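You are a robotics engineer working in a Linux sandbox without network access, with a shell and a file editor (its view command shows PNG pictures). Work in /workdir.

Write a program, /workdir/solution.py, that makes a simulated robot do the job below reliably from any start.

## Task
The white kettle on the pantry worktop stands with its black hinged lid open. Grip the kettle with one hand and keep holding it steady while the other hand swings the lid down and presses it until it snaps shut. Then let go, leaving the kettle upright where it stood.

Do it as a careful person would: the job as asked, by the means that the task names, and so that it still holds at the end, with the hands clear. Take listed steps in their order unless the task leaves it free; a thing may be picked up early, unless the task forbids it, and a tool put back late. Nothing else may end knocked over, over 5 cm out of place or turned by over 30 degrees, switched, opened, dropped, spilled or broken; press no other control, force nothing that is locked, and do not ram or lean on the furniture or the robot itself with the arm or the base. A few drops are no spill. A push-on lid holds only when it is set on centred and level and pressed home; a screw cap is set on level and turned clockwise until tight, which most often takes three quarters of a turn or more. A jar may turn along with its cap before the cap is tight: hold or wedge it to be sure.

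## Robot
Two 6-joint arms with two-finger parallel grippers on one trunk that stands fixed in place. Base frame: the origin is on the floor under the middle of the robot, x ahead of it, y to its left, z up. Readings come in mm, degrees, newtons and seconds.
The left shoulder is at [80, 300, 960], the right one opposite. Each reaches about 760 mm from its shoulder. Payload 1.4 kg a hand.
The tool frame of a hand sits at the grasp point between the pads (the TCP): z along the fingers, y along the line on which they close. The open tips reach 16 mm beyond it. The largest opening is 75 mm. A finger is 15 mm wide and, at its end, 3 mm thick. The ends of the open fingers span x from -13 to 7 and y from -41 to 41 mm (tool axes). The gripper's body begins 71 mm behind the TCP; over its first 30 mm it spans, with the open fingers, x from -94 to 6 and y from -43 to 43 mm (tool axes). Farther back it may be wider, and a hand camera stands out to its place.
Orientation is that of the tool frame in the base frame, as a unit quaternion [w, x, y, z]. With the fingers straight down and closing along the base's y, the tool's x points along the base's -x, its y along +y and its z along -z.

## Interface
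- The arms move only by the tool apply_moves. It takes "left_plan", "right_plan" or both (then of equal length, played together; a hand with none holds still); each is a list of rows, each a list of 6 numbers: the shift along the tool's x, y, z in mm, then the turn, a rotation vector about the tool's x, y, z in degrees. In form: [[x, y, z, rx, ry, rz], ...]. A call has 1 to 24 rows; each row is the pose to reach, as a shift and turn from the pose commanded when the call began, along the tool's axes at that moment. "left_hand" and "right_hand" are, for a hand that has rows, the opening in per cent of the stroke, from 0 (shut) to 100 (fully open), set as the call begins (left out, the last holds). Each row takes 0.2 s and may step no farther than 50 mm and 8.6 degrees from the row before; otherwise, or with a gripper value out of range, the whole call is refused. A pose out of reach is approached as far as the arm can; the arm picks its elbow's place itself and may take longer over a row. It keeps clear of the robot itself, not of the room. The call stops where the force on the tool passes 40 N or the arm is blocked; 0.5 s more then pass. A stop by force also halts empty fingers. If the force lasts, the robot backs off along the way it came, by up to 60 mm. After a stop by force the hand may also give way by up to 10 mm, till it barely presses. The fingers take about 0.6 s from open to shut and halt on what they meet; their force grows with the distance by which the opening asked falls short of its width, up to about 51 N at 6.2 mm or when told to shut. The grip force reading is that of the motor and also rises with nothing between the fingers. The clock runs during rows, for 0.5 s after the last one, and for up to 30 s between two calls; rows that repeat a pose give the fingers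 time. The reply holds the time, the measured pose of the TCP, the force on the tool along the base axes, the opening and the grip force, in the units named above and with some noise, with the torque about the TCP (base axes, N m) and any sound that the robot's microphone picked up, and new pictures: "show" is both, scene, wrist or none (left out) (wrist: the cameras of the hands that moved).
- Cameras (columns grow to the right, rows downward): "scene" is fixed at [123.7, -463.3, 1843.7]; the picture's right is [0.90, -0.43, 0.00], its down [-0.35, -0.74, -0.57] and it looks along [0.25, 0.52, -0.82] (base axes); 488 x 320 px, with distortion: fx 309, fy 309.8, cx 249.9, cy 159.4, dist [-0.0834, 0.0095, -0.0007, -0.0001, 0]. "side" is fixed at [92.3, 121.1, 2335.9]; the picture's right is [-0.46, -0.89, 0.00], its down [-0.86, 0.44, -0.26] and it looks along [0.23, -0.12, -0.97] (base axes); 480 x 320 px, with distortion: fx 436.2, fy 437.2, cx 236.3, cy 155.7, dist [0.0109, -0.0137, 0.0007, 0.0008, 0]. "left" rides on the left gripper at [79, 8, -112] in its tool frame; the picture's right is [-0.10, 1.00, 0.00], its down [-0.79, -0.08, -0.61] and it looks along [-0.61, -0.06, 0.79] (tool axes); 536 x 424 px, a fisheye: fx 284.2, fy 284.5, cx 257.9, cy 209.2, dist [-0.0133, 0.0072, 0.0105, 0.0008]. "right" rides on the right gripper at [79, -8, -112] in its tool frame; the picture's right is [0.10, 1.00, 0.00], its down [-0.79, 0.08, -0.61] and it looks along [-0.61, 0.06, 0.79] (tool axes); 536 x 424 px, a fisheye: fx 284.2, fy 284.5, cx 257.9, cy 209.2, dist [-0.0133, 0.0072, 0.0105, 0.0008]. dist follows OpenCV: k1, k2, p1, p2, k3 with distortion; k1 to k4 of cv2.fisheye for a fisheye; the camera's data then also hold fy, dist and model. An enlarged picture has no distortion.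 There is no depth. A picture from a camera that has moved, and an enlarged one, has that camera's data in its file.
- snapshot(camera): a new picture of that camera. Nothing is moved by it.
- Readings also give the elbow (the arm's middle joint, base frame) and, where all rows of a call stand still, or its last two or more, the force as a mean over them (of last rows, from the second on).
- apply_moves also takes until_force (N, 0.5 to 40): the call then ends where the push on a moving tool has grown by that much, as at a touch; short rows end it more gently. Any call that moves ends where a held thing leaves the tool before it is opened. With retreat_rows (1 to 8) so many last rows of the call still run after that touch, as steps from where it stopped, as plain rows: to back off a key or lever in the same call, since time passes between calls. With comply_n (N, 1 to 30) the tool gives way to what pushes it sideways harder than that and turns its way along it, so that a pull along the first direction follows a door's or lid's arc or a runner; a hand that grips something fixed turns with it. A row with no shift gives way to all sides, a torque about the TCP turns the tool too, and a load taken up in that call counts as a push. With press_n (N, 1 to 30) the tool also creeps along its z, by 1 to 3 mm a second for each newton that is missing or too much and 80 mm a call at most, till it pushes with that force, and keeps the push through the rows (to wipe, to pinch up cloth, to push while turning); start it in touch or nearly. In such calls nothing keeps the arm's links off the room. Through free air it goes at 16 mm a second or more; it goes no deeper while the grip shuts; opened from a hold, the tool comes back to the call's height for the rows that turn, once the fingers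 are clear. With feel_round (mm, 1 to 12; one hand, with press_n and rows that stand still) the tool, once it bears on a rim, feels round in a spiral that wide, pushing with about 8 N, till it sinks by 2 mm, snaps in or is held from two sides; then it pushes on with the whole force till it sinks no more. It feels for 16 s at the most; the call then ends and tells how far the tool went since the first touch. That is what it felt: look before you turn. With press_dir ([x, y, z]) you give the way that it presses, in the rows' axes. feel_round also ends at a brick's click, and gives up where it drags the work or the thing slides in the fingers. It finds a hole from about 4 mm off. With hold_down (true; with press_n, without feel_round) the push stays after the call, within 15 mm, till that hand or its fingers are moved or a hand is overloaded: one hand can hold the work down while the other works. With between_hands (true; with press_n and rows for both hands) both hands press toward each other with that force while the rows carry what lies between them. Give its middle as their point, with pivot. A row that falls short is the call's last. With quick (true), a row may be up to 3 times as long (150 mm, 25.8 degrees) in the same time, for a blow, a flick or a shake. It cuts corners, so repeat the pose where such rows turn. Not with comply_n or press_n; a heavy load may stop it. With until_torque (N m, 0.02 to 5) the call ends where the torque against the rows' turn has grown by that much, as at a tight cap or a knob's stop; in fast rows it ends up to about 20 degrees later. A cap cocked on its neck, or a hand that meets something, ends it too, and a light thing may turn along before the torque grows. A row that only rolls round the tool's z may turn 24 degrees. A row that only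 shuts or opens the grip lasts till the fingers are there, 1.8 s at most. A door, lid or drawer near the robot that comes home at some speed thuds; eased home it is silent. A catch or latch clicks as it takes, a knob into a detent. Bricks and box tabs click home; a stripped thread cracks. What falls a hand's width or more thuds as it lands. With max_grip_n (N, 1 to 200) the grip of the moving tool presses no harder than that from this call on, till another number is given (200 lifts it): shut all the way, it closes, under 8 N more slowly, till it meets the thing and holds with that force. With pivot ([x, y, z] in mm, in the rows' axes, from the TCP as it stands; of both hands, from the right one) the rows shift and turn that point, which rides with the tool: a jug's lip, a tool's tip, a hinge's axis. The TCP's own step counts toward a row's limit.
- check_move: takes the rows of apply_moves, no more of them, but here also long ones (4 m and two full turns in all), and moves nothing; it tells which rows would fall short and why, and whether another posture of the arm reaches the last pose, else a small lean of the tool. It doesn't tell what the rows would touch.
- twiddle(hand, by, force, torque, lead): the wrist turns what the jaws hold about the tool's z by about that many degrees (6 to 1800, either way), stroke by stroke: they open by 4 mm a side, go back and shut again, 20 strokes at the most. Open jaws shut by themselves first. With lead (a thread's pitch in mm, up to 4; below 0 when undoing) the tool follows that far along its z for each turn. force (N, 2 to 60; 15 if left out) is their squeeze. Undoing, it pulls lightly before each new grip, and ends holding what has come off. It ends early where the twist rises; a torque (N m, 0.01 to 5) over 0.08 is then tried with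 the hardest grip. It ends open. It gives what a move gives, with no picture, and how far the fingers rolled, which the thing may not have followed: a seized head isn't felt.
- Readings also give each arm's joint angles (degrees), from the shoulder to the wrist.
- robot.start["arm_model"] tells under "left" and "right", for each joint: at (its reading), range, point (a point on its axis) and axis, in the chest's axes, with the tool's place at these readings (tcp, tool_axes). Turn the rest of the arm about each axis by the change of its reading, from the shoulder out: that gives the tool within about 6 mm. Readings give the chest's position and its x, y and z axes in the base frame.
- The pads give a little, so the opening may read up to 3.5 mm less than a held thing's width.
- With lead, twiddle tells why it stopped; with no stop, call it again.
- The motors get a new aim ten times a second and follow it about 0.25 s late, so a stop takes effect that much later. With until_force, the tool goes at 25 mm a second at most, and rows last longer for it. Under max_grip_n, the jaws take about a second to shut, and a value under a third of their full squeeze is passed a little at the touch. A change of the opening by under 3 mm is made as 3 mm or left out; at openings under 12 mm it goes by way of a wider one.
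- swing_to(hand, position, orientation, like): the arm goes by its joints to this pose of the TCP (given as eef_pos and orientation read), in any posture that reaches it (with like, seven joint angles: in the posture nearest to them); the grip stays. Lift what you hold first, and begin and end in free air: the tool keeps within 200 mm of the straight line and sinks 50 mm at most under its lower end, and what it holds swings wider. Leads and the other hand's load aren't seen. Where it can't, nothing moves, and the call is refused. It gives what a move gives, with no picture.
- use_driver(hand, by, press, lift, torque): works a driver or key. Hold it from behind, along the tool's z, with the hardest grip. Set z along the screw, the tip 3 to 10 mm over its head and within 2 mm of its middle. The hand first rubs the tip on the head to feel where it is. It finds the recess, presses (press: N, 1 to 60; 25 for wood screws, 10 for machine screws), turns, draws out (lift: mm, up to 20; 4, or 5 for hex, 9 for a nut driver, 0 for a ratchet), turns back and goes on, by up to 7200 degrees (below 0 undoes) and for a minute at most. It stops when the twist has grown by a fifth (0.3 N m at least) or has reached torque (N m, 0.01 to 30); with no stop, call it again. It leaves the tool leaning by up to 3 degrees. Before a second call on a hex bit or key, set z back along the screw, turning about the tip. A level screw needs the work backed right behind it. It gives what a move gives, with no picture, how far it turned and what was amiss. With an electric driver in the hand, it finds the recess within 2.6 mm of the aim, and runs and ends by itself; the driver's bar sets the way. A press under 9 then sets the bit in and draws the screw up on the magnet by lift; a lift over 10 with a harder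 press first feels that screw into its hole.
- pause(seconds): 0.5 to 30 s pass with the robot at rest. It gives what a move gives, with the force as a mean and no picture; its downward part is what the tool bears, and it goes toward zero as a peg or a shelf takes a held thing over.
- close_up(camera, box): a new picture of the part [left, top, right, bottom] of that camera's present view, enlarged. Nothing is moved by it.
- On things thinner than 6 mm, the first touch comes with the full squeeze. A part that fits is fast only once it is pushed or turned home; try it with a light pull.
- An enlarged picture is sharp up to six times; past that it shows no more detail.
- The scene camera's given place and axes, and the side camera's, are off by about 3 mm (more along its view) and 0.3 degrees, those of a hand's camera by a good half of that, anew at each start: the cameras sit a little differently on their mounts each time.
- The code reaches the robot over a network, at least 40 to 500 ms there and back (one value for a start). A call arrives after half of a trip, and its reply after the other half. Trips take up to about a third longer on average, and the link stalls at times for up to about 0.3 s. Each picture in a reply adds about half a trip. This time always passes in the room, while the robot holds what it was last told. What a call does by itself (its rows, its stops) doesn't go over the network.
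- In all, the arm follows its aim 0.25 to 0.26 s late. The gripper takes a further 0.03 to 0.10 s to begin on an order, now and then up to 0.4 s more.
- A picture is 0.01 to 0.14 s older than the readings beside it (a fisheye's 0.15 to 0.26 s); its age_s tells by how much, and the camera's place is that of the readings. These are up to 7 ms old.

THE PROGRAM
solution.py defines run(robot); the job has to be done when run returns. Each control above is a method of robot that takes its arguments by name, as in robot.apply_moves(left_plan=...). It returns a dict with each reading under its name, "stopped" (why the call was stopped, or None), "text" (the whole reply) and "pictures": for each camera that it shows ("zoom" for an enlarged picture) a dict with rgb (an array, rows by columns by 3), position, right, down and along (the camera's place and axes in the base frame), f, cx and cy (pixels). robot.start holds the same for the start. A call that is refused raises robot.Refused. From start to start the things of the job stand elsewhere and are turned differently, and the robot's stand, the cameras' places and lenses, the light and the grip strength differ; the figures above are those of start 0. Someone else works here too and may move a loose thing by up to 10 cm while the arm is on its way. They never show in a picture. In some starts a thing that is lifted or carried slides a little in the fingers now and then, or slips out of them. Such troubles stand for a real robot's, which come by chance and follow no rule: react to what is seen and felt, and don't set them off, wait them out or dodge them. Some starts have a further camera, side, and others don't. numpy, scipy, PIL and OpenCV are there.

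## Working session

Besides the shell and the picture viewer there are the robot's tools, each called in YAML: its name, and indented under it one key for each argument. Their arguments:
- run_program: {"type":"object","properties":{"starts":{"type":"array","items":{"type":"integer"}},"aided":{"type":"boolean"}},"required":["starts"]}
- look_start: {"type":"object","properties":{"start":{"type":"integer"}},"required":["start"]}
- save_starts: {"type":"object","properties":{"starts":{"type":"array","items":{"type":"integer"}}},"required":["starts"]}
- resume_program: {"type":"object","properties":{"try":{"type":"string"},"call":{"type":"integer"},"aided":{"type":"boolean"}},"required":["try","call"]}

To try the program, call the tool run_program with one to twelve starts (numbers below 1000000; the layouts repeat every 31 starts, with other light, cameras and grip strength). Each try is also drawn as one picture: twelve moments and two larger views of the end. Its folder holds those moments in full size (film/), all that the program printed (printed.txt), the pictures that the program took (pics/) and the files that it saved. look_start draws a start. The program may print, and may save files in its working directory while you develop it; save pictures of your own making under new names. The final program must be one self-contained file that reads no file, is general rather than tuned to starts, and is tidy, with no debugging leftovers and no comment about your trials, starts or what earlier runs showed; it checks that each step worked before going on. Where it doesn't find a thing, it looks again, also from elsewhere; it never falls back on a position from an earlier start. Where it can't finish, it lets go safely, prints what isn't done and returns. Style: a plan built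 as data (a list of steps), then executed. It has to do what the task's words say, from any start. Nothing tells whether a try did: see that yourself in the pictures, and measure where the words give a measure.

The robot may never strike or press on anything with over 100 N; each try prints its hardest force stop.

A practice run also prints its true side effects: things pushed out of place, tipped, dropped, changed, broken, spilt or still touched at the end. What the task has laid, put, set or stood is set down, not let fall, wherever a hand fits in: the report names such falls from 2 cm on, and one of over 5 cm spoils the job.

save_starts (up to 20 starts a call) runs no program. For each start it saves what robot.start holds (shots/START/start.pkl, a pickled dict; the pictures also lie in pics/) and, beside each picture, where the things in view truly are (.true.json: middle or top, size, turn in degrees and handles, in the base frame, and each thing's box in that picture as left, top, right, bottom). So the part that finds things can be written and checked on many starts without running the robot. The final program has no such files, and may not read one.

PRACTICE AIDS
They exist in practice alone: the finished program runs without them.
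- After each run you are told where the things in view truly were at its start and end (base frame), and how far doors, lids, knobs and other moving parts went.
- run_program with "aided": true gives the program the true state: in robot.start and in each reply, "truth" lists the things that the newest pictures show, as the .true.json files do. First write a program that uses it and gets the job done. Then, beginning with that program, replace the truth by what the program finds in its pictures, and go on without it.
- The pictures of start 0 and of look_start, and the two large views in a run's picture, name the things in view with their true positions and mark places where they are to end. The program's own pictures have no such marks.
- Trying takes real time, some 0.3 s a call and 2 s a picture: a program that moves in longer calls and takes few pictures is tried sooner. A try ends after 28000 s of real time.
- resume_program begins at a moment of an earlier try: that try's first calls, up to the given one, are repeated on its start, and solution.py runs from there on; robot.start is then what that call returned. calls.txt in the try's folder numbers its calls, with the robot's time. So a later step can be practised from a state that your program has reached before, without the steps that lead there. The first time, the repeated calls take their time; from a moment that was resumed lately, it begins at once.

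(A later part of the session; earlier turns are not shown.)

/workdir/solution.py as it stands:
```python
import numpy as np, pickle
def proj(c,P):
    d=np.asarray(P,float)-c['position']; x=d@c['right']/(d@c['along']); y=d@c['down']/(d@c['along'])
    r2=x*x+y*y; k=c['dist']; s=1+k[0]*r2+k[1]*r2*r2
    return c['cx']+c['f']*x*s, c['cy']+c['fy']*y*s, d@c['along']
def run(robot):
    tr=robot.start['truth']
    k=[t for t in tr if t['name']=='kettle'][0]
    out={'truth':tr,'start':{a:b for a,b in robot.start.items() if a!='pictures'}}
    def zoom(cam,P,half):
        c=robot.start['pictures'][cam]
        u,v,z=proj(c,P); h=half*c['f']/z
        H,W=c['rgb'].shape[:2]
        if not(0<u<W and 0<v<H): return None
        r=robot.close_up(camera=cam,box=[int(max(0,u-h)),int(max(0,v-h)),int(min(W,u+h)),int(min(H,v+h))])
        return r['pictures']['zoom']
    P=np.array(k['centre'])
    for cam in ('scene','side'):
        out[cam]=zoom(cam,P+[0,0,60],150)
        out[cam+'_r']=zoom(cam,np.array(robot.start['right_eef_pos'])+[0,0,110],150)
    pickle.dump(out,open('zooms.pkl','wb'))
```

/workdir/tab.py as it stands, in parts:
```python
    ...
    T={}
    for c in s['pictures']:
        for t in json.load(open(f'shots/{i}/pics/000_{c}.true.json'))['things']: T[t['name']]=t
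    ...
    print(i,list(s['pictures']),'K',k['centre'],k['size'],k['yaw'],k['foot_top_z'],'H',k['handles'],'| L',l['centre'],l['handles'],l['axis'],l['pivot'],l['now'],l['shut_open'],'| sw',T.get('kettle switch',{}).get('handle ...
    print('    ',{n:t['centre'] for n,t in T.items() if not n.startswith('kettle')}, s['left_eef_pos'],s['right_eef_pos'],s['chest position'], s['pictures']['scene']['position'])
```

run_program:
  starts: [4,18,13,10]
  aided: true

```text
start 4: the program ran to its end; ended at 2 s after 4 calls; force stops 0; side effects: none; picture: runs/004_start4/film.png
truly, at the start (base frame, mm): kettle middle [571.0, 19.0, 1008.0], turned 174.0 degrees; kettle lid middle [549.0, 21.0, 1166.0], turned to 81.9 degrees (shut 0.0, open 82.0); bread roll middle [598.0, 240.0, 933.0]; mug middle [598.0, -260.0, 957.0], turned -72.0 degrees; teaspoon middle [578.0, -430.0, 917.0], turned 10.0 degrees; kettle switch middle [556.0, 118.0, 932.0], turned to -0.0 degrees (shut 0.0, open 14.0); side plate middle [598.0, 480.0, 920.0], turned 0.0 degrees; pantry unit cupboard door middle [527.0, -178.0, 515.0], turned to 0.0 degrees (shut 0.0, open 94.0); snack cupboard second door middle [507.0, 380.0, 480.0], turned to 0.0 degrees (shut 0.0, open 92.0); mug middle [651.0, 670.0, 957.0], turned 0.0 degrees
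truly, at the end (base frame, mm): kettle middle [571.0, 19.0, 1008.0], turned 174.0 degrees; kettle lid middle [549.0, 21.0, 1166.0], turned to 81.9 degrees (shut 0.0, open 82.0); bread roll middle [598.0, 240.0, 933.0]; mug middle [598.0, -260.0, 957.0], turned -72.0 degrees; teaspoon middle [578.0, -430.0, 917.0], turned 10.0 degrees; kettle switch middle [556.0, 118.0, 932.0], turned to -0.0 degrees (shut 0.0, open 14.0); side plate middle [598.0, 480.0, 920.0], turned 0.0 degrees; pantry unit cupboard door middle [527.0, -178.0, 515.0], turned to 0.0 degrees (shut 0.0, open 94.0); snack cupboard second door middle [507.0, 380.0, 480.0], turned to 0.0 degrees (shut 0.0, open 92.0); mug middle [651.0, 670.0, 957.0], turned 0.0 degrees
truly, parts that move: kettle lid turns from 0 (shut) to 82 (open) degrees: 81.9 at the start, 81.9 to 81.9 on the way, 81.9 at the end; kettle switch turns from 0 (shut) to 14 (open) degrees: -0 at the start, -0 to -0 on the way, -0 at the end; pantry unit cupboard door turns from 0 (shut) to 94 (open) degrees: 0 at the start, 0 to 0 on the way, 0 at the end; snack cupboard second door turns from 0 (shut) to 92 (open) degrees: 0 at the start, 0 to 0 on the way, 0 at the end; coffee machine switch turns from -7 (shut) to 7 (open) degrees: -7 at the start, -7 to -7 on the way, -7 at the end

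start 18: the program ran to its end; ended at 3 s after 4 calls; force stops 0; side effects: none; picture: runs/004_start18/film.png
truly, at the start (base frame, mm): kettle middle [589.0, -14.0, 1008.0], turned -113.0 degrees; kettle lid middle [580.0, -34.0, 1166.0], turned to 81.9 degrees (shut 0.0, open 82.0); mug middle [598.0, -260.0, 957.0], turned -72.0 degrees; bread roll middle [598.0, 240.0, 933.0]; teaspoon middle [578.0, -430.0, 917.0], turned 10.0 degrees; side plate middle [598.0, 480.0, 920.0], turned 0.0 degrees; kettle switch middle [490.0, 2.0, 932.0], turned to -0.0 degrees (shut 0.0, open 14.0); sandwich press switch middle [747.0, 240.0, 938.0], turned to -7.0 degrees (shut -7.0, open 7.0); coffee machine switch middle [793.0, -398.0, 928.0], turned to -7.0 degrees (shut -7.0, open 7.0); pantry unit cupboard door middle [527.0, -178.0, 515.0], turned to 0.0 degrees (shut 0.0, open 94.0); snack cupboard second door middle [507.0, 380.0, 480.0], turned to 0.0 degrees (shut 0.0, open 92.0); mug middle [651.0, 670.0, 957.0], turned 0.0 degrees
truly, at the end (base frame, mm): kettle middle [589.0, -14.0, 1008.0], turned -113.0 degrees; kettle lid middle [580.0, -34.0, 1166.0], turned to 81.9 degrees (shut 0.0, open 82.0); mug middle [598.0, -260.0, 957.0], turned -72.0 degrees; bread roll middle [598.0, 240.0, 933.0]; teaspoon middle [578.0, -430.0, 917.0], turned 10.0 degrees; side plate middle [598.0, 480.0, 920.0], turned 0.0 degrees; kettle switch middle [490.0, 2.0, 932.0], turned to -0.0 degrees (shut 0.0, open 14.0); sandwich press switch middle [747.0, 240.0, 938.0], turned to -7.0 degrees (shut -7.0, open 7.0); coffee machine switch middle [793.0, -398.0, 928.0], turned to -7.0 degrees (shut -7.0, open 7.0); pantry unit cupboard door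 middle [527.0, -178.0, 515.0], turned to 0.0 degrees (shut 0.0, open 94.0); snack cupboard second door middle [507.0, 380.0, 480.0], turned to 0.0 degrees (shut 0.0, open 92.0); mug middle [651.0, 670.0, 957.0], turned 0.0 degrees
truly, parts that move: kettle lid turns from 0 (shut) to 82 (open) degrees: 81.9 at the start, 81.9 to 81.9 on the way, 81.9 at the end; kettle switch turns from 0 (shut) to 14 (open) degrees: -0 at the start, -0 to -0 on the way, -0 at the end; sandwich press switch turns from -7 (shut) to 7 (open) degrees: -7 at the start, -7 to -7 on the way, -7 at the end; coffee machine switch turns from -7 (shut) to 7 (open) degrees: -7 at the start, -7 to -7 on the way, -7 at the end; pantry unit cupboard door turns from 0 (shut) to 94 (open) degrees: 0 at the start, 0 to 0 on the way, 0 at the end; snack cupboard second door turns from 0 (shut) to 92 (open) degrees: 0 at the start, 0 to 0 on the way, 0 at the end

start 13: the program ran to its end; ended at 1 s after 3 calls; force stops 0; side effects: none; picture: runs/004_start13/film.png
truly, at the start (base frame, mm): kettle middle [528.0, -36.0, 1008.0], turned 98.0 degrees; kettle lid middle [524.0, -14.0, 1166.0], turned to 81.9 degrees (shut 0.0, open 82.0); mug middle [498.0, -260.0, 957.0], turned -72.0 degrees; bread roll middle [498.0, 240.0, 933.0]; teaspoon middle [478.0, -430.0, 917.0], turned 10.0 degrees; side plate middle [498.0, 480.0, 920.0], turned 0.0 degrees; sandwich press switch middle [647.0, 240.0, 938.0], turned to -7.0 degrees (shut -7.0, open 7.0); coffee machine switch middle [693.0, -398.0, 928.0], turned to -7.0 degrees (shut -7.0, open 7.0); pantry unit cupboard door middle [427.0, -178.0, 515.0], turned to 0.0 degrees (shut 0.0, open 94.0); snack cupboard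 second door middle [407.0, 380.0, 480.0], turned to 0.0 degrees (shut 0.0, open 92.0); kettle switch middle [620.0, 1.0, 932.0], turned to -0.0 degrees (shut 0.0, open 14.0); mug middle [551.0, 670.0, 957.0], turned 0.0 degrees
truly, at the end (base frame, mm): kettle middle [528.0, -36.0, 1008.0], turned 98.0 degrees; kettle lid middle [524.0, -14.0, 1166.0], turned to 81.9 degrees (shut 0.0, open 82.0); mug middle [498.0, -260.0, 957.0], turned -72.0 degrees; bread roll middle [498.0, 240.0, 933.0]; teaspoon middle [478.0, -430.0, 917.0], turned 10.0 degrees; side plate middle [498.0, 480.0, 920.0], turned 0.0 degrees; sandwich press switch middle [647.0, 240.0, 938.0], turned to -7.0 degrees (shut -7.0, open 7.0); coffee machine switch middle [693.0, -398.0, 928.0], turned to -7.0 degrees (shut -7.0, open 7.0); pantry unit cupboard door middle [427.0, -178.0, 515.0], turned to 0.0 degrees (shut 0.0, open 94.0); snack cupboard second door middle [407.0, 380.0, 480.0], turned to 0.0 degrees (shut 0.0, open 92.0); kettle switch middle [620.0, 1.0, 932.0], turned to -0.0 degrees (shut 0.0, open 14.0); mug middle [551.0, 670.0, 957.0], turned 0.0 degrees
truly, parts that move: kettle lid turns from 0 (shut) to 82 (open) degrees: 81.9 at the start, 81.9 to 81.9 on the way, 81.9 at the end; sandwich press switch turns from -7 (shut) to 7 (open) degrees: -7 at the start, -7 to -7 on the way, -7 at the end; coffee machine switch turns from -7 (shut) to 7 (open) degrees: -7 at the start, -7 to -7 on the way, -7 at the end; pantry unit cupboard door turns from 0 (shut) to 94 (open) degrees: 0 at the start, 0 to 0 on the way, 0 at the end; snack cupboard second door turns from 0 (shut) to 92 (open) degrees: 0 at the start, 0 to 0 on the way, 0 at the end; kettle switch turns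 from 0 (shut) to 14 (open) degrees: -0 at the start, -0 to -0 on the way, -0 at the end

start 10: the program ran to its end; ended at 0 s after 4 calls; force stops 0; side effects: none; picture: runs/004_start10/film.png
truly, at the start (base frame, mm): kettle middle [562.0, -53.0, 1008.0], turned -133.0 degrees; kettle lid middle [548.0, -69.0, 1166.0], turned to 81.9 degrees (shut 0.0, open 82.0); mug middle [548.0, -310.0, 957.0], turned -72.0 degrees; bread roll middle [548.0, 190.0, 933.0]; side plate middle [548.0, 430.0, 920.0], turned 0.0 degrees; teaspoon middle [528.0, -480.0, 917.0], turned 10.0 degrees; kettle switch middle [476.0, -4.0, 932.0], turned to -0.0 degrees (shut 0.0, open 14.0); sandwich press switch middle [697.0, 190.0, 938.0], turned to -7.0 degrees (shut -7.0, open 7.0); pantry unit cupboard door middle [477.0, -228.0, 515.0], turned to 0.0 degrees (shut 0.0, open 94.0); mug middle [601.0, 620.0, 957.0], turned 0.0 degrees; snack cupboard second door middle [457.0, 330.0, 480.0], turned to 0.0 degrees (shut 0.0, open 92.0)
truly, at the end (base frame, mm): kettle middle [562.0, -53.0, 1008.0], turned -133.0 degrees; kettle lid middle [548.0, -69.0, 1166.0], turned to 81.9 degrees (shut 0.0, open 82.0); mug middle [548.0, -310.0, 957.0], turned -72.0 degrees; bread roll middle [548.0, 190.0, 933.0]; side plate middle [548.0, 430.0, 920.0], turned 0.0 degrees; teaspoon middle [528.0, -480.0, 917.0], turned 10.0 degrees; kettle switch middle [476.0, -4.0, 932.0], turned to -0.0 degrees (shut 0.0, open 14.0); sandwich press switch middle [697.0, 190.0, 938.0], turned to -7.0 degrees (shut -7.0, open 7.0); pantry unit cupboard door middle [477.0, -228.0, 515.0], turned to 0.0 degrees (shut 0.0, open 94.0); mug middle [601.0, 620.0, 957.0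], turned 0.0 degrees; snack cupboard second door middle [457.0, 330.0, 480.0], turned to 0.0 degrees (shut 0.0, open 92.0)
truly, parts that move: kettle lid turns from 0 (shut) to 82 (open) degrees: 81.9 at the start, 81.9 to 81.9 on the way, 81.9 at the end; kettle switch turns from 0 (shut) to 14 (open) degrees: -0 at the start, -0 to -0 on the way, -0 at the end; sandwich press switch turns from -7 (shut) to 7 (open) degrees: -7 at the start, -7 to -7 on the way, -7 at the end; pantry unit cupboard door turns from 0 (shut) to 94 (open) degrees: 0 at the start, 0 to 0 on the way, 0 at the end; snack cupboard second door turns from 0 (shut) to 92 (open) degrees: 0 at the start, 0 to 0 on the way, 0 at the end
```

```bash
cd /workdir; cat > dev.py <<'E'
import numpy as np, cv2, pickle, json
def proj(c,P):
    d=np.asarray(P,float)-c['position']; X=d@c['right']; Y=d@c['down']; Z=d@c['along']
    m=c.get('model'); fy=c.get('fy',c['f'])
    if m=='fisheye':
        r=np.hypot(X,Y)+1e-9; t=np.arctan2(r,Z); k=c['dist']; t2=t*t
        s=t*(1+t2*(k[0]+t2*(k[1]+t2*(k[2]+t2*k[3]))))/r; x,y=X*s,Y*s
    else:
        x,y=X/Z,Y/Z
        if m=='radial':
            k=c['dist']; r2=x*x+y*y; s=1+r2*(k[0]+r2*(k[1]+r2*k[4]))
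            x,y=x*s+2*k[2]*x*y+k[3]*(r2+2*x*x), y*s+k[2]*(r2+2*y*y)+2*k[3]*x*y
    return np.stack([c['cx']+c['f']*x,c['cy']+fy*y],-1)
def kpose(tr):
    k=[t for t in tr if t['name']=='kettle'][0]
    l=[t for t in tr if t['name']=='kettle lid']
    a=np.radians(k['yaw'])
    if l:
        ax=l[0]['axis']; a2=np.arctan2(-ax[0],ax[1]); a=a+0.5*((a2-a+np.pi)%(2*np.pi)-np.pi)
    return np.array([k['centre'][0]-31.5*np.cos(a),k['centre'][1]-31.5*np.sin(a),k['foot_top_z'][0]]),a
def Rz(a): return np.array([[np.cos(a),-np.sin(a),0],[np.sin(a),np.cos(a),0],[0,0,1]])
def big(c,s):
    return cv2.resize(c['rgb'][:,:,::-1],None,fx=s,fy=s,interpolation=cv2.INTER_CUBIC)
def draw(im,c,P,s,col=(0,0,255),closed=False):
    u=(proj(c,P)+0.5)*s-0.5
    cv2.polylines(im,[np.round(u*16).astype(np.int32)],closed,col,1,cv2.LINE_AA,4)
def dots(im,c,P,s,col=(0,0,255),r=1):
    for u in (proj(c,P)+0.5)*s-0.5:
        if np.all(np.abs(u)<1e4): cv2.circle(im,(int(round(u[0])),int(round(u[1]))),r,col,-1)
def grid(ims,n):
    h=max(i.shape[0] for i in ims); w=max(i.shape[1] for i in ims)
    ims=[cv2.copyMakeBorder(i,0,h-i.shape[0],0,w-i.shape[1],0) for i in ims]
    while len(ims)%n: ims.append(np.zeros_like(ims[0]))
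    return np.vstack([np.hstack(ims[i:i+n]) for i in range(0,len(ims),n)])
def gam(im,g=0.55): return (255*(im/255.)**g).astype(np.uint8)
E
cat > t1.py <<'E'
from dev import *
# rectify onto the kettle's handle plane / tool planes
def rect(c,O,ex,ez,xr,zr,s=3):
    xs=np.arange(xr[0],xr[1],1/s); zs=np.arange(zr[1],zr[0],-1/s)
    X,Z=np.meshgrid(xs,zs); P=O+X[...,None]*ex+Z[...,None]*ez
    u=proj(c,P).astype(np.float32)
    im=gam(cv2.remap(c['rgb'][:,:,::-1].copy(),u[...,0],u[...,1],cv2.INTER_CUBIC))
    for x in range(xr[0],xr[1],20):
        cv2.line(im,((x-xr[0])*s,0),((x-xr[0])*s,im.shape[0]),(0,0,255) if x%100==0 else (0,200,0),1); cv2.putText(im,str(x),((x-xr[0])*s,10),0,.35,(0,255,255))
    for z in range(zr[0],zr[1],20):
        cv2.line(im,(0,(zr[1]-z)*s),(im.shape[1],(zr[1]-z)*s),(0,0,255) if z%100==0 else (0,200,0),1); cv2.putText(im,str(z),(0,(zr[1]-z)*s),0,.35,(0,255,255))
    return im
if __name__=='__main__':
    z=pickle.load(open('runs/004_start4/zooms.pkl','rb')); O,a=kpose(z['truth'])
    i1=rect(z['scene'],O,Rz(a)[:,0],np.array([0,0,1.]),(-100,160),(-20,340))
    O=np.array(z['start']['right_eef_pos'])
    i2=rect(z['scene_r'],O,np.array([-1.,0,0]),np.array([0,0,1.]),(-160,120),(-40,320))
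    cv2.imwrite('pics/z.png',grid([i1,i2],2))
E
python3 t1.py
```

```text
(no output)
```

View /workdir/pics/z.png

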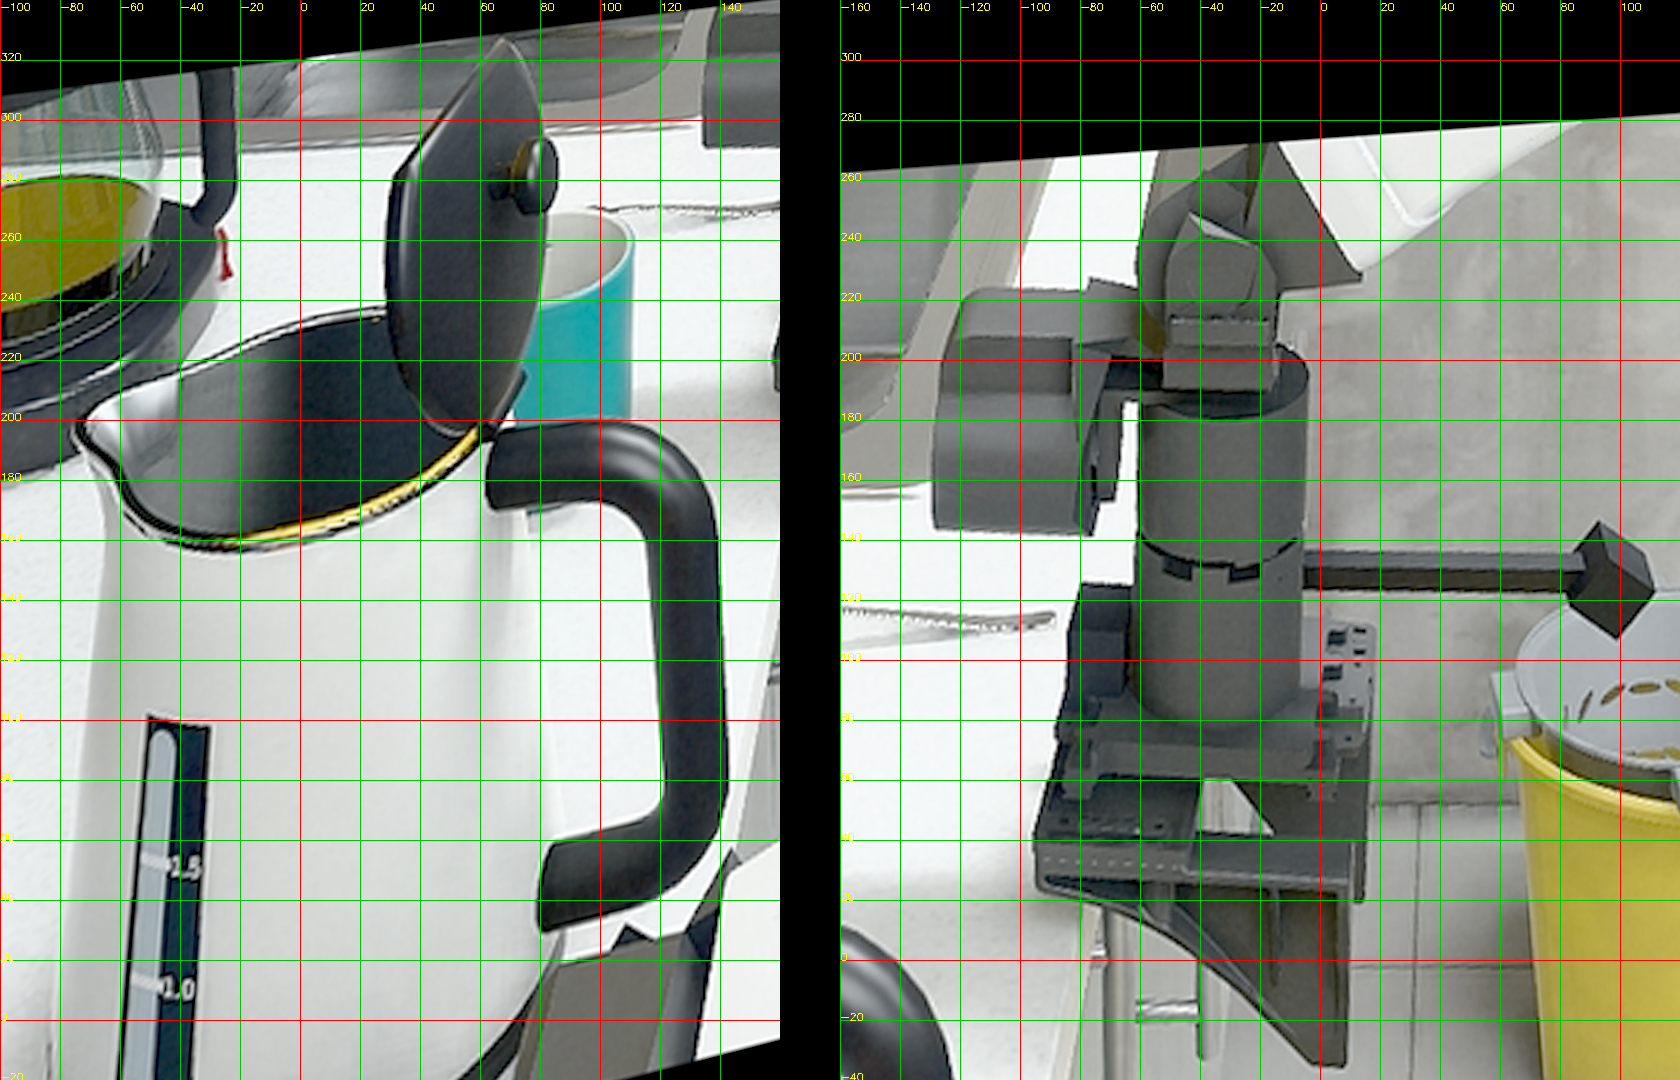

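```bash
cd /workdir; cat > t2.py <<'E'
from t1 import *
from scipy.spatial.transform import Rotation as Ro
s=pickle.load(open('shots/13/start.pkl','rb'))
q=s['right_orientation']; R=Ro.from_quat([q[1],q[2],q[3],q[0]]).as_matrix(); p=np.array(s['right_eef_pos'])
i1=rect(s['pictures']['right'],p+6*R[:,0],R[:,1],R[:,2],(-100,100),(-120,40),3)
s=pickle.load(open('shots/11/start.pkl','rb'))
def top(c,z,xr=(350,1050),yr=(-550,450),sc=0.8):
    ys=np.arange(yr[1],yr[0],-1/sc); xs=np.arange(xr[1],xr[0],-1/sc)
    Y,X=np.meshgrid(ys,xs); u=proj(c,np.stack([X,Y,0*X+z],-1)).astype(np.float32)
    im=gam(cv2.remap(c['rgb'][:,:,::-1].copy(),u[...,0],u[...,1],cv2.INTER_CUBIC))
    for x in range(400,xr[1],100):
        v=int((xr[1]-x)*sc); cv2.line(im,(0,v),(im.shape[1],v),(0,200,0),1); cv2.putText(im,str(x),(0,v),0,.4,(0,0,255))
    for y in range(-500,yr[1],100):
        v=int((yr[1]-y)*sc); cv2.line(im,(v,0),(v,im.shape[0]),(0,200,0),1); cv2.putText(im,str(y),(v,10),0,.4,(0,0,255))
    return im
s2=pickle.load(open('shots/12/start.pkl','rb'))
cv2.imwrite('pics/z.png',grid([i1,top(s2['pictures']['side'],910)],2))
print(s2['pictures']['side']['position'])
E
python3 t2.py
```

```text
[ 153.1  -66.6 1995.7]
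```

View /workdir/pics/z.png

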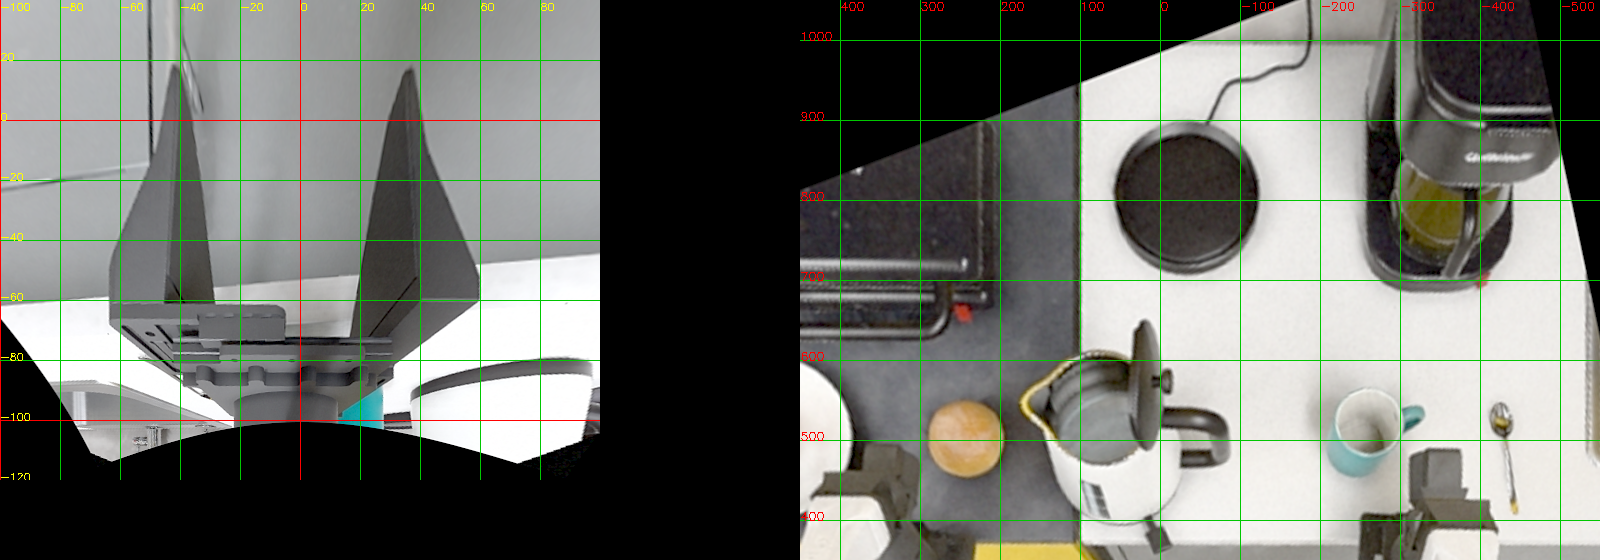

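```bash
mkdir -p /workdir/src; cd /workdir
cat > src/a_base.py <<'E'
"""Hold the kettle by its handle with one hand and shut its lid with the other.

Lengths are in mm and angles in radians. The kettle's frame has its origin on the
worktop under the body's axis, x towards the handle and z up. A pose is a pair of a
position and a rotation matrix.
"""
import cv2
import numpy as np
from scipy import ndimage
from scipy.spatial.transform import Rotation

DEG = np.pi / 180
UP = np.array([0.0, 0.0, 1.0])
SIDES = ("left", "right")


class Trouble(Exception):
    """A step did not work out."""


# ---------------------------------------------------------------- geometry

def vec(*parts):
    return np.stack(np.broadcast_arrays(*parts), -1).astype(float)


def dot(a, b):
    return np.einsum("...i,...i->...", a, b)


def norm(a):
    return np.sqrt(dot(a, a))


def unit(a):
    return a / np.maximum(norm(a), 1e-9)[..., None]


def wrap(angle):
    return (angle + np.pi) % (2 * np.pi) - np.pi


def turn(rotvec):
    return Rotation.from_rotvec(rotvec).as_matrix()


def rotvec_of(matrix):
    return Rotation.from_matrix(matrix).as_rotvec()


def rotate(matrix, v):
    return np.einsum("...ij,...j->...i", matrix, v)


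def tool_axes(heading, dip, roll):
    """The tool pointing to `heading`, `dip` below level; with no roll its camera hangs beneath."""
    heading, dip, roll = np.broadcast_arrays(heading, dip, roll)
    z = vec(np.cos(heading) * np.cos(dip), np.sin(heading) * np.cos(dip), -np.sin(dip))
    level = vec(-np.sin(heading), np.cos(heading), 0)
    x = np.cos(roll)[..., None] * np.cross(level, z) + np.sin(roll)[..., None] * level
    return np.stack([x, np.cross(z, x), z], -1)


def segment_distance(points, a, b):
    a, ab = np.asarray(a, float), np.subtract(b, a).astype(float)
    t = np.clip((points - a) @ ab / (ab @ ab), 0, 1)
    return norm(points - a - t[..., None] * ab)


def cylinder_distance(radial, axial):
    """Signed distance from the excesses over a cylinder's radius and half length."""
    return np.hypot(np.maximum(radial, 0), np.maximum(axial, 0)) + np.minimum(np.maximum(radial, axial), 0)

E
cat > src/c_arm.py <<'E'

# ---------------------------------------------------------------- the arms

FINGERTIP = np.array([1.0, 0.0, 11.0])      # middle of the shut fingers' end, in the tool frame
FINGERTIP_RADIUS = 6.0
STROKE = 75.0
# Balls (x, y, z, radius) that fill a finger, y from its pad outwards, and the rest of the hand.
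FINGER_BALLS = np.array([
    [2, 1, 12, 4], [-5, 1, 12, 4], [2, 2, -3, 5], [-10, 2, -3, 5], [-22, 2, -4, 5],
    [0, 5, -20, 7], [-20, 5, -20, 7], [-40, 4, -22, 7], [-3, 9, -38, 10], [-30, 9, -38, 10],
    [-58, 8, -40, 10], [-4, 11, -55, 12], [-45, 11, -55, 12], [-82, 11, -54, 13]], float)
PALM_BALLS = np.array(
    [[x, y, -75, 17] for x in (-9, -44, -79) for y in (-29, 0, 29)]
    + [[-44, 0, z, 32] for z in (-105, -135, -165, -190)] + [[-72, 0, -100, 22]]
    + [[x, 0, -112, 13] for x in (0, 20, 40, 60)] + [[84, 0, -115, 25]], float)
FINGER_COUNT = 2 * len(FINGER_BALLS)


class Arm:
    """Kinematics and bulk of one arm.

    Its joints here are: heading of the arm's plane, rise of the upper arm, bend of the
    elbow, and the wrist's pitch, yaw and roll. All methods take batches.
    """

    def __init__(self, side, start):
        model = start["arm_model"][side]
        chest = np.array(start["chest axes"], float).T
        points = np.array(model["point"]) @ chest.T + start["chest position"]
        tcp = chest @ model["tcp"] + start["chest position"]
        axes = chest @ np.array(model["tool_axes"]).T
        wrist = points[6] + axes[:, 2] * ((points[5] - points[6]) @ axes[:, 2])
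        self.side = side
        self.root = np.array([points[0, 0], points[0, 1], points[1, 2]])
        self.lengths = (norm(points[1] - self.root), norm(points[3] - points[1]),
                        norm(points[4] - points[3]), norm(wrist - points[4]))
        self.offset = (tcp - wrist) @ axes
        used = [0, 1, 3, 4, 5, 6]
        ranges = np.radians(np.array(model["range"])[used] - np.array(model["at"])[used, None])
        mirror = 1 if side == "right" else -1
        signs = np.array([mirror, -1, 1, 1, -mirror, mirror])
        self.limits = np.sort(self.solve(tcp, axes)[0][:, None] + signs[:, None] * ranges, axis=1)

    def solve(self, position, axes):
        """Joints for a pose of the tool, and the reach that is left."""
        out, upper, fore, neck = self.lengths
        wrist = position - rotate(axes, self.offset) - self.root
        heading = np.arctan2(wrist[..., 1], wrist[..., 0])
        ahead, left = vec(np.cos(heading), np.sin(heading), 0), vec(-np.sin(heading), np.cos(heading), 0)
        x, z = axes[..., 0], axes[..., 2]
        yaw = np.arcsin(np.clip(dot(z, left), -1, 1))
        slope = np.arctan2(z[..., 2], dot(z, ahead))
        r, h = dot(wrist, ahead) - out - neck * np.cos(slope), wrist[..., 2] - neck * np.sin(slope)
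        span = np.hypot(r, h)
        bend = np.arccos(np.clip((span ** 2 - upper ** 2 - fore ** 2) / (2 * upper * fore), -1, 1))
        rise = np.arctan2(h, r) + np.arctan2(fore * np.sin(bend), upper + fore * np.cos(bend))
        under = np.sin(slope)[..., None] * ahead - np.cos(slope)[..., None] * UP
        roll = np.arctan2(dot(x, np.cross(z, under)), dot(x, under))
        return vec(heading, rise, bend, wrap(rise - bend - slope), yaw, roll), upper + fore - span

    def chain(self, joints):
        """Shoulder, elbow, forearm's end, wrist and wrist motor, and the tool's pose."""
        out, upper, fore, neck = self.lengths
        heading, rise, bend, pitch, yaw, roll = np.moveaxis(joints, -1, 0)

        def along(slope):
            return vec(np.cos(heading) * np.cos(slope), np.sin(heading) * np.cos(slope), np.sin(slope))

        shoulder = self.root + out * along(0 * rise)
        elbow = shoulder + upper * along(rise)
        cuff = elbow + fore * along(rise - bend)
        forward, under = along(rise - bend - pitch), along(rise - bend - pitch - np.pi / 2)
        wrist = cuff + neck * forward
        z = np.cos(yaw)[..., None] * forward + np.sin(yaw)[..., None] * np.cross(forward, under)
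        x = np.cos(roll)[..., None] * under + np.sin(roll)[..., None] * np.cross(z, under)
        axes = np.stack([x, np.cross(z, x), z], -1)
        knuckle = elbow + 55 * along(rise - bend + 75 * DEG)
        return (shoulder, elbow, knuckle, cuff, wrist, wrist - 65 * under), (wrist + rotate(axes, self.offset), axes)

    def pose(self, joints):
        return self.chain(joints)[1]

    def room(self, joints):
        """The angle left to the nearest joint limit."""
        return np.minimum(joints - self.limits[:, 0], self.limits[:, 1] - joints).min(-1)

    def balls(self, joints, opening):
        """Centres and radii of balls that fill the arm, the fingers first."""
        (shoulder, elbow, knuckle, cuff, wrist, motor), (position, axes) = self.chain(joints)
        finger = FINGER_BALLS + [0, opening / 2, 0, 0]
        hand = np.vstack([finger, finger * [1, -1, 1, 1], PALM_BALLS])
        links = [(motor, 40), ((motor + cuff) / 2, 30), (cuff, 42), (elbow, 48), (knuckle, 45)]
        links += [(knuckle + t * (cuff - knuckle), 38) for t in (0.2, 0.4, 0.6, 0.8)]
        links += [(shoulder + t * (elbow - shoulder), 40) for t in (0.0, 0.25, 0.5, 0.75)]
        centres = np.concatenate([position[..., None, :] + hand[:, :3] @ np.swapaxes(axes, -1, -2),
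                                  np.stack([centre for centre, _ in links], -2)], -2)
        return centres, np.concatenate([hand[:, 3], [radius for _, radius in links]])

E
cat > t3.py <<'E'
from dev import *
import dev
exec(open('src/a_base.py').read()+open('src/c_arm.py').read())
ims=[]
for i in (4,21,2,18):
    s=pickle.load(open(f'shots/{i}/start.pkl','rb'))
    c=s['pictures']['scene']; im=gam(big(c,2))
    for side in SIDES:
        a=Arm(side,s); q=s[side+'_orientation']; R=Rotation.from_quat([q[1],q[2],q[3],q[0]]).as_matrix(); p=np.array(s[side+'_eef_pos'])
        j,m=a.solve(p,R); 
        print(side,np.round(j/DEG,1),s[side+'_joint angles'],np.round(a.pose(j)[0]-p,2),np.round(a.limits/DEG).tolist() if i in(4,2) else '',np.round(a.lengths,1),np.round(a.offset,1))
        C,r=a.balls(j,75)
        for P,rr in zip(C,r):
            u=proj(c,P)*2; cv2.circle(im,(int(u[0]),int(u[1])),int(2*rr*c['f']/np.linalg.norm(P-c['position'])),(0,255,0),1)
    ims.append(im)
cv2.imwrite('pics/z.png',grid(ims,2))
E
python3 t3.py
```

```text
left [ 0.2 63.3 79.4 73.8 -0.3  0.2] [-0.2, 26.7, 0.0, 93.1, 60.1, 89.6, -0.3] [0. 0. 0.] [[-173.0, 148.0], [-28.0, 178.0], [-12.0, 161.0], [-74.0, 102.0], [-88.0, 88.0], [-118.0, 118.0]] [ 20.  264.  252.2  74. ] [4.400e+01 1.000e-01 1.663e+02]
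right [ 0.2 63.3 79.7 73.8 -0.2 -0.3] [0.2, 26.7, 0.0, 93.4, 60.0, 90.3, -0.3] [0. 0. 0.] [[-148.0, 173.0], [-28.0, 178.0], [-12.0, 161.0], [-74.0, 102.0], [-88.0, 88.0], [-118.0, 118.0]] [ 20.  263.9 252.3  74. ] [ 44.    0.  166.3]
left [ -0.3  82.2 104.5  67.5   0.3   0.2] [0.4, 7.8, 0.0, 118.3, 53.7, 90.4, -0.2] [-0.  0. -0.]  [ 20.  264.1 252.2  74. ] [ 44.   -0.  166.4]
right [  0.2  82.1 104.5  67.3   0.3  -0.3] [0.2, 7.9, 0.0, 118.3, 53.5, 89.7, -0.2] [0. 0. 0.]  [ 20.  264.  252.2  74. ] [ 43.9   0.  166.3]
left [ -0.2  85.   73.7 102.2  -0.3   0.4] [0.4, 5.0, 0.0, 87.5, 88.4, 89.7, -0.3] [-0.  0. -0.] [[-173.0, 148.0], [-28.0, 178.0], [-12.0, 161.0], [-74.0, 102.0], [-88.0, 88.0], [-118.0, 118.0]] [ 20.  264.  252.2  74. ] [ 44.   -0.  166.4]
right [-36.1  88.7  77.  101.4   0.5 -35.7] [-36.2, 1.3, 0.0, 90.8, 87.6, 89.5, -35.8] [ 0. -0.  0.] [[-148.0, 173.0], [-28.0, 178.0], [-12.0, 161.0], [-74.0, 102.0], [-88.0, 88.0], [-118.0, 118.0]] [ 20.  264.  252.3  74. ] [ 43.9   0.  166.3]
left [ 0.3 63.3 79.5 73.6  0.5  0.4] [-0.3, 26.7, 0.0, 93.2, 59.9, 90.4, -0.4] [-0.  0. -0.]  [ 20.  264.  252.3  74. ] [ 44.    0.  166.3]
right [ 0.4 63.3 79.6 73.3 -0.2 -0.1] [0.4, 26.8, 0.0, 93.2, 59.7, 90.2, -0.2] [0. 0. 0.]  [ 20.  264.  252.3  74. ] [ 44.    0.  166.4]
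```

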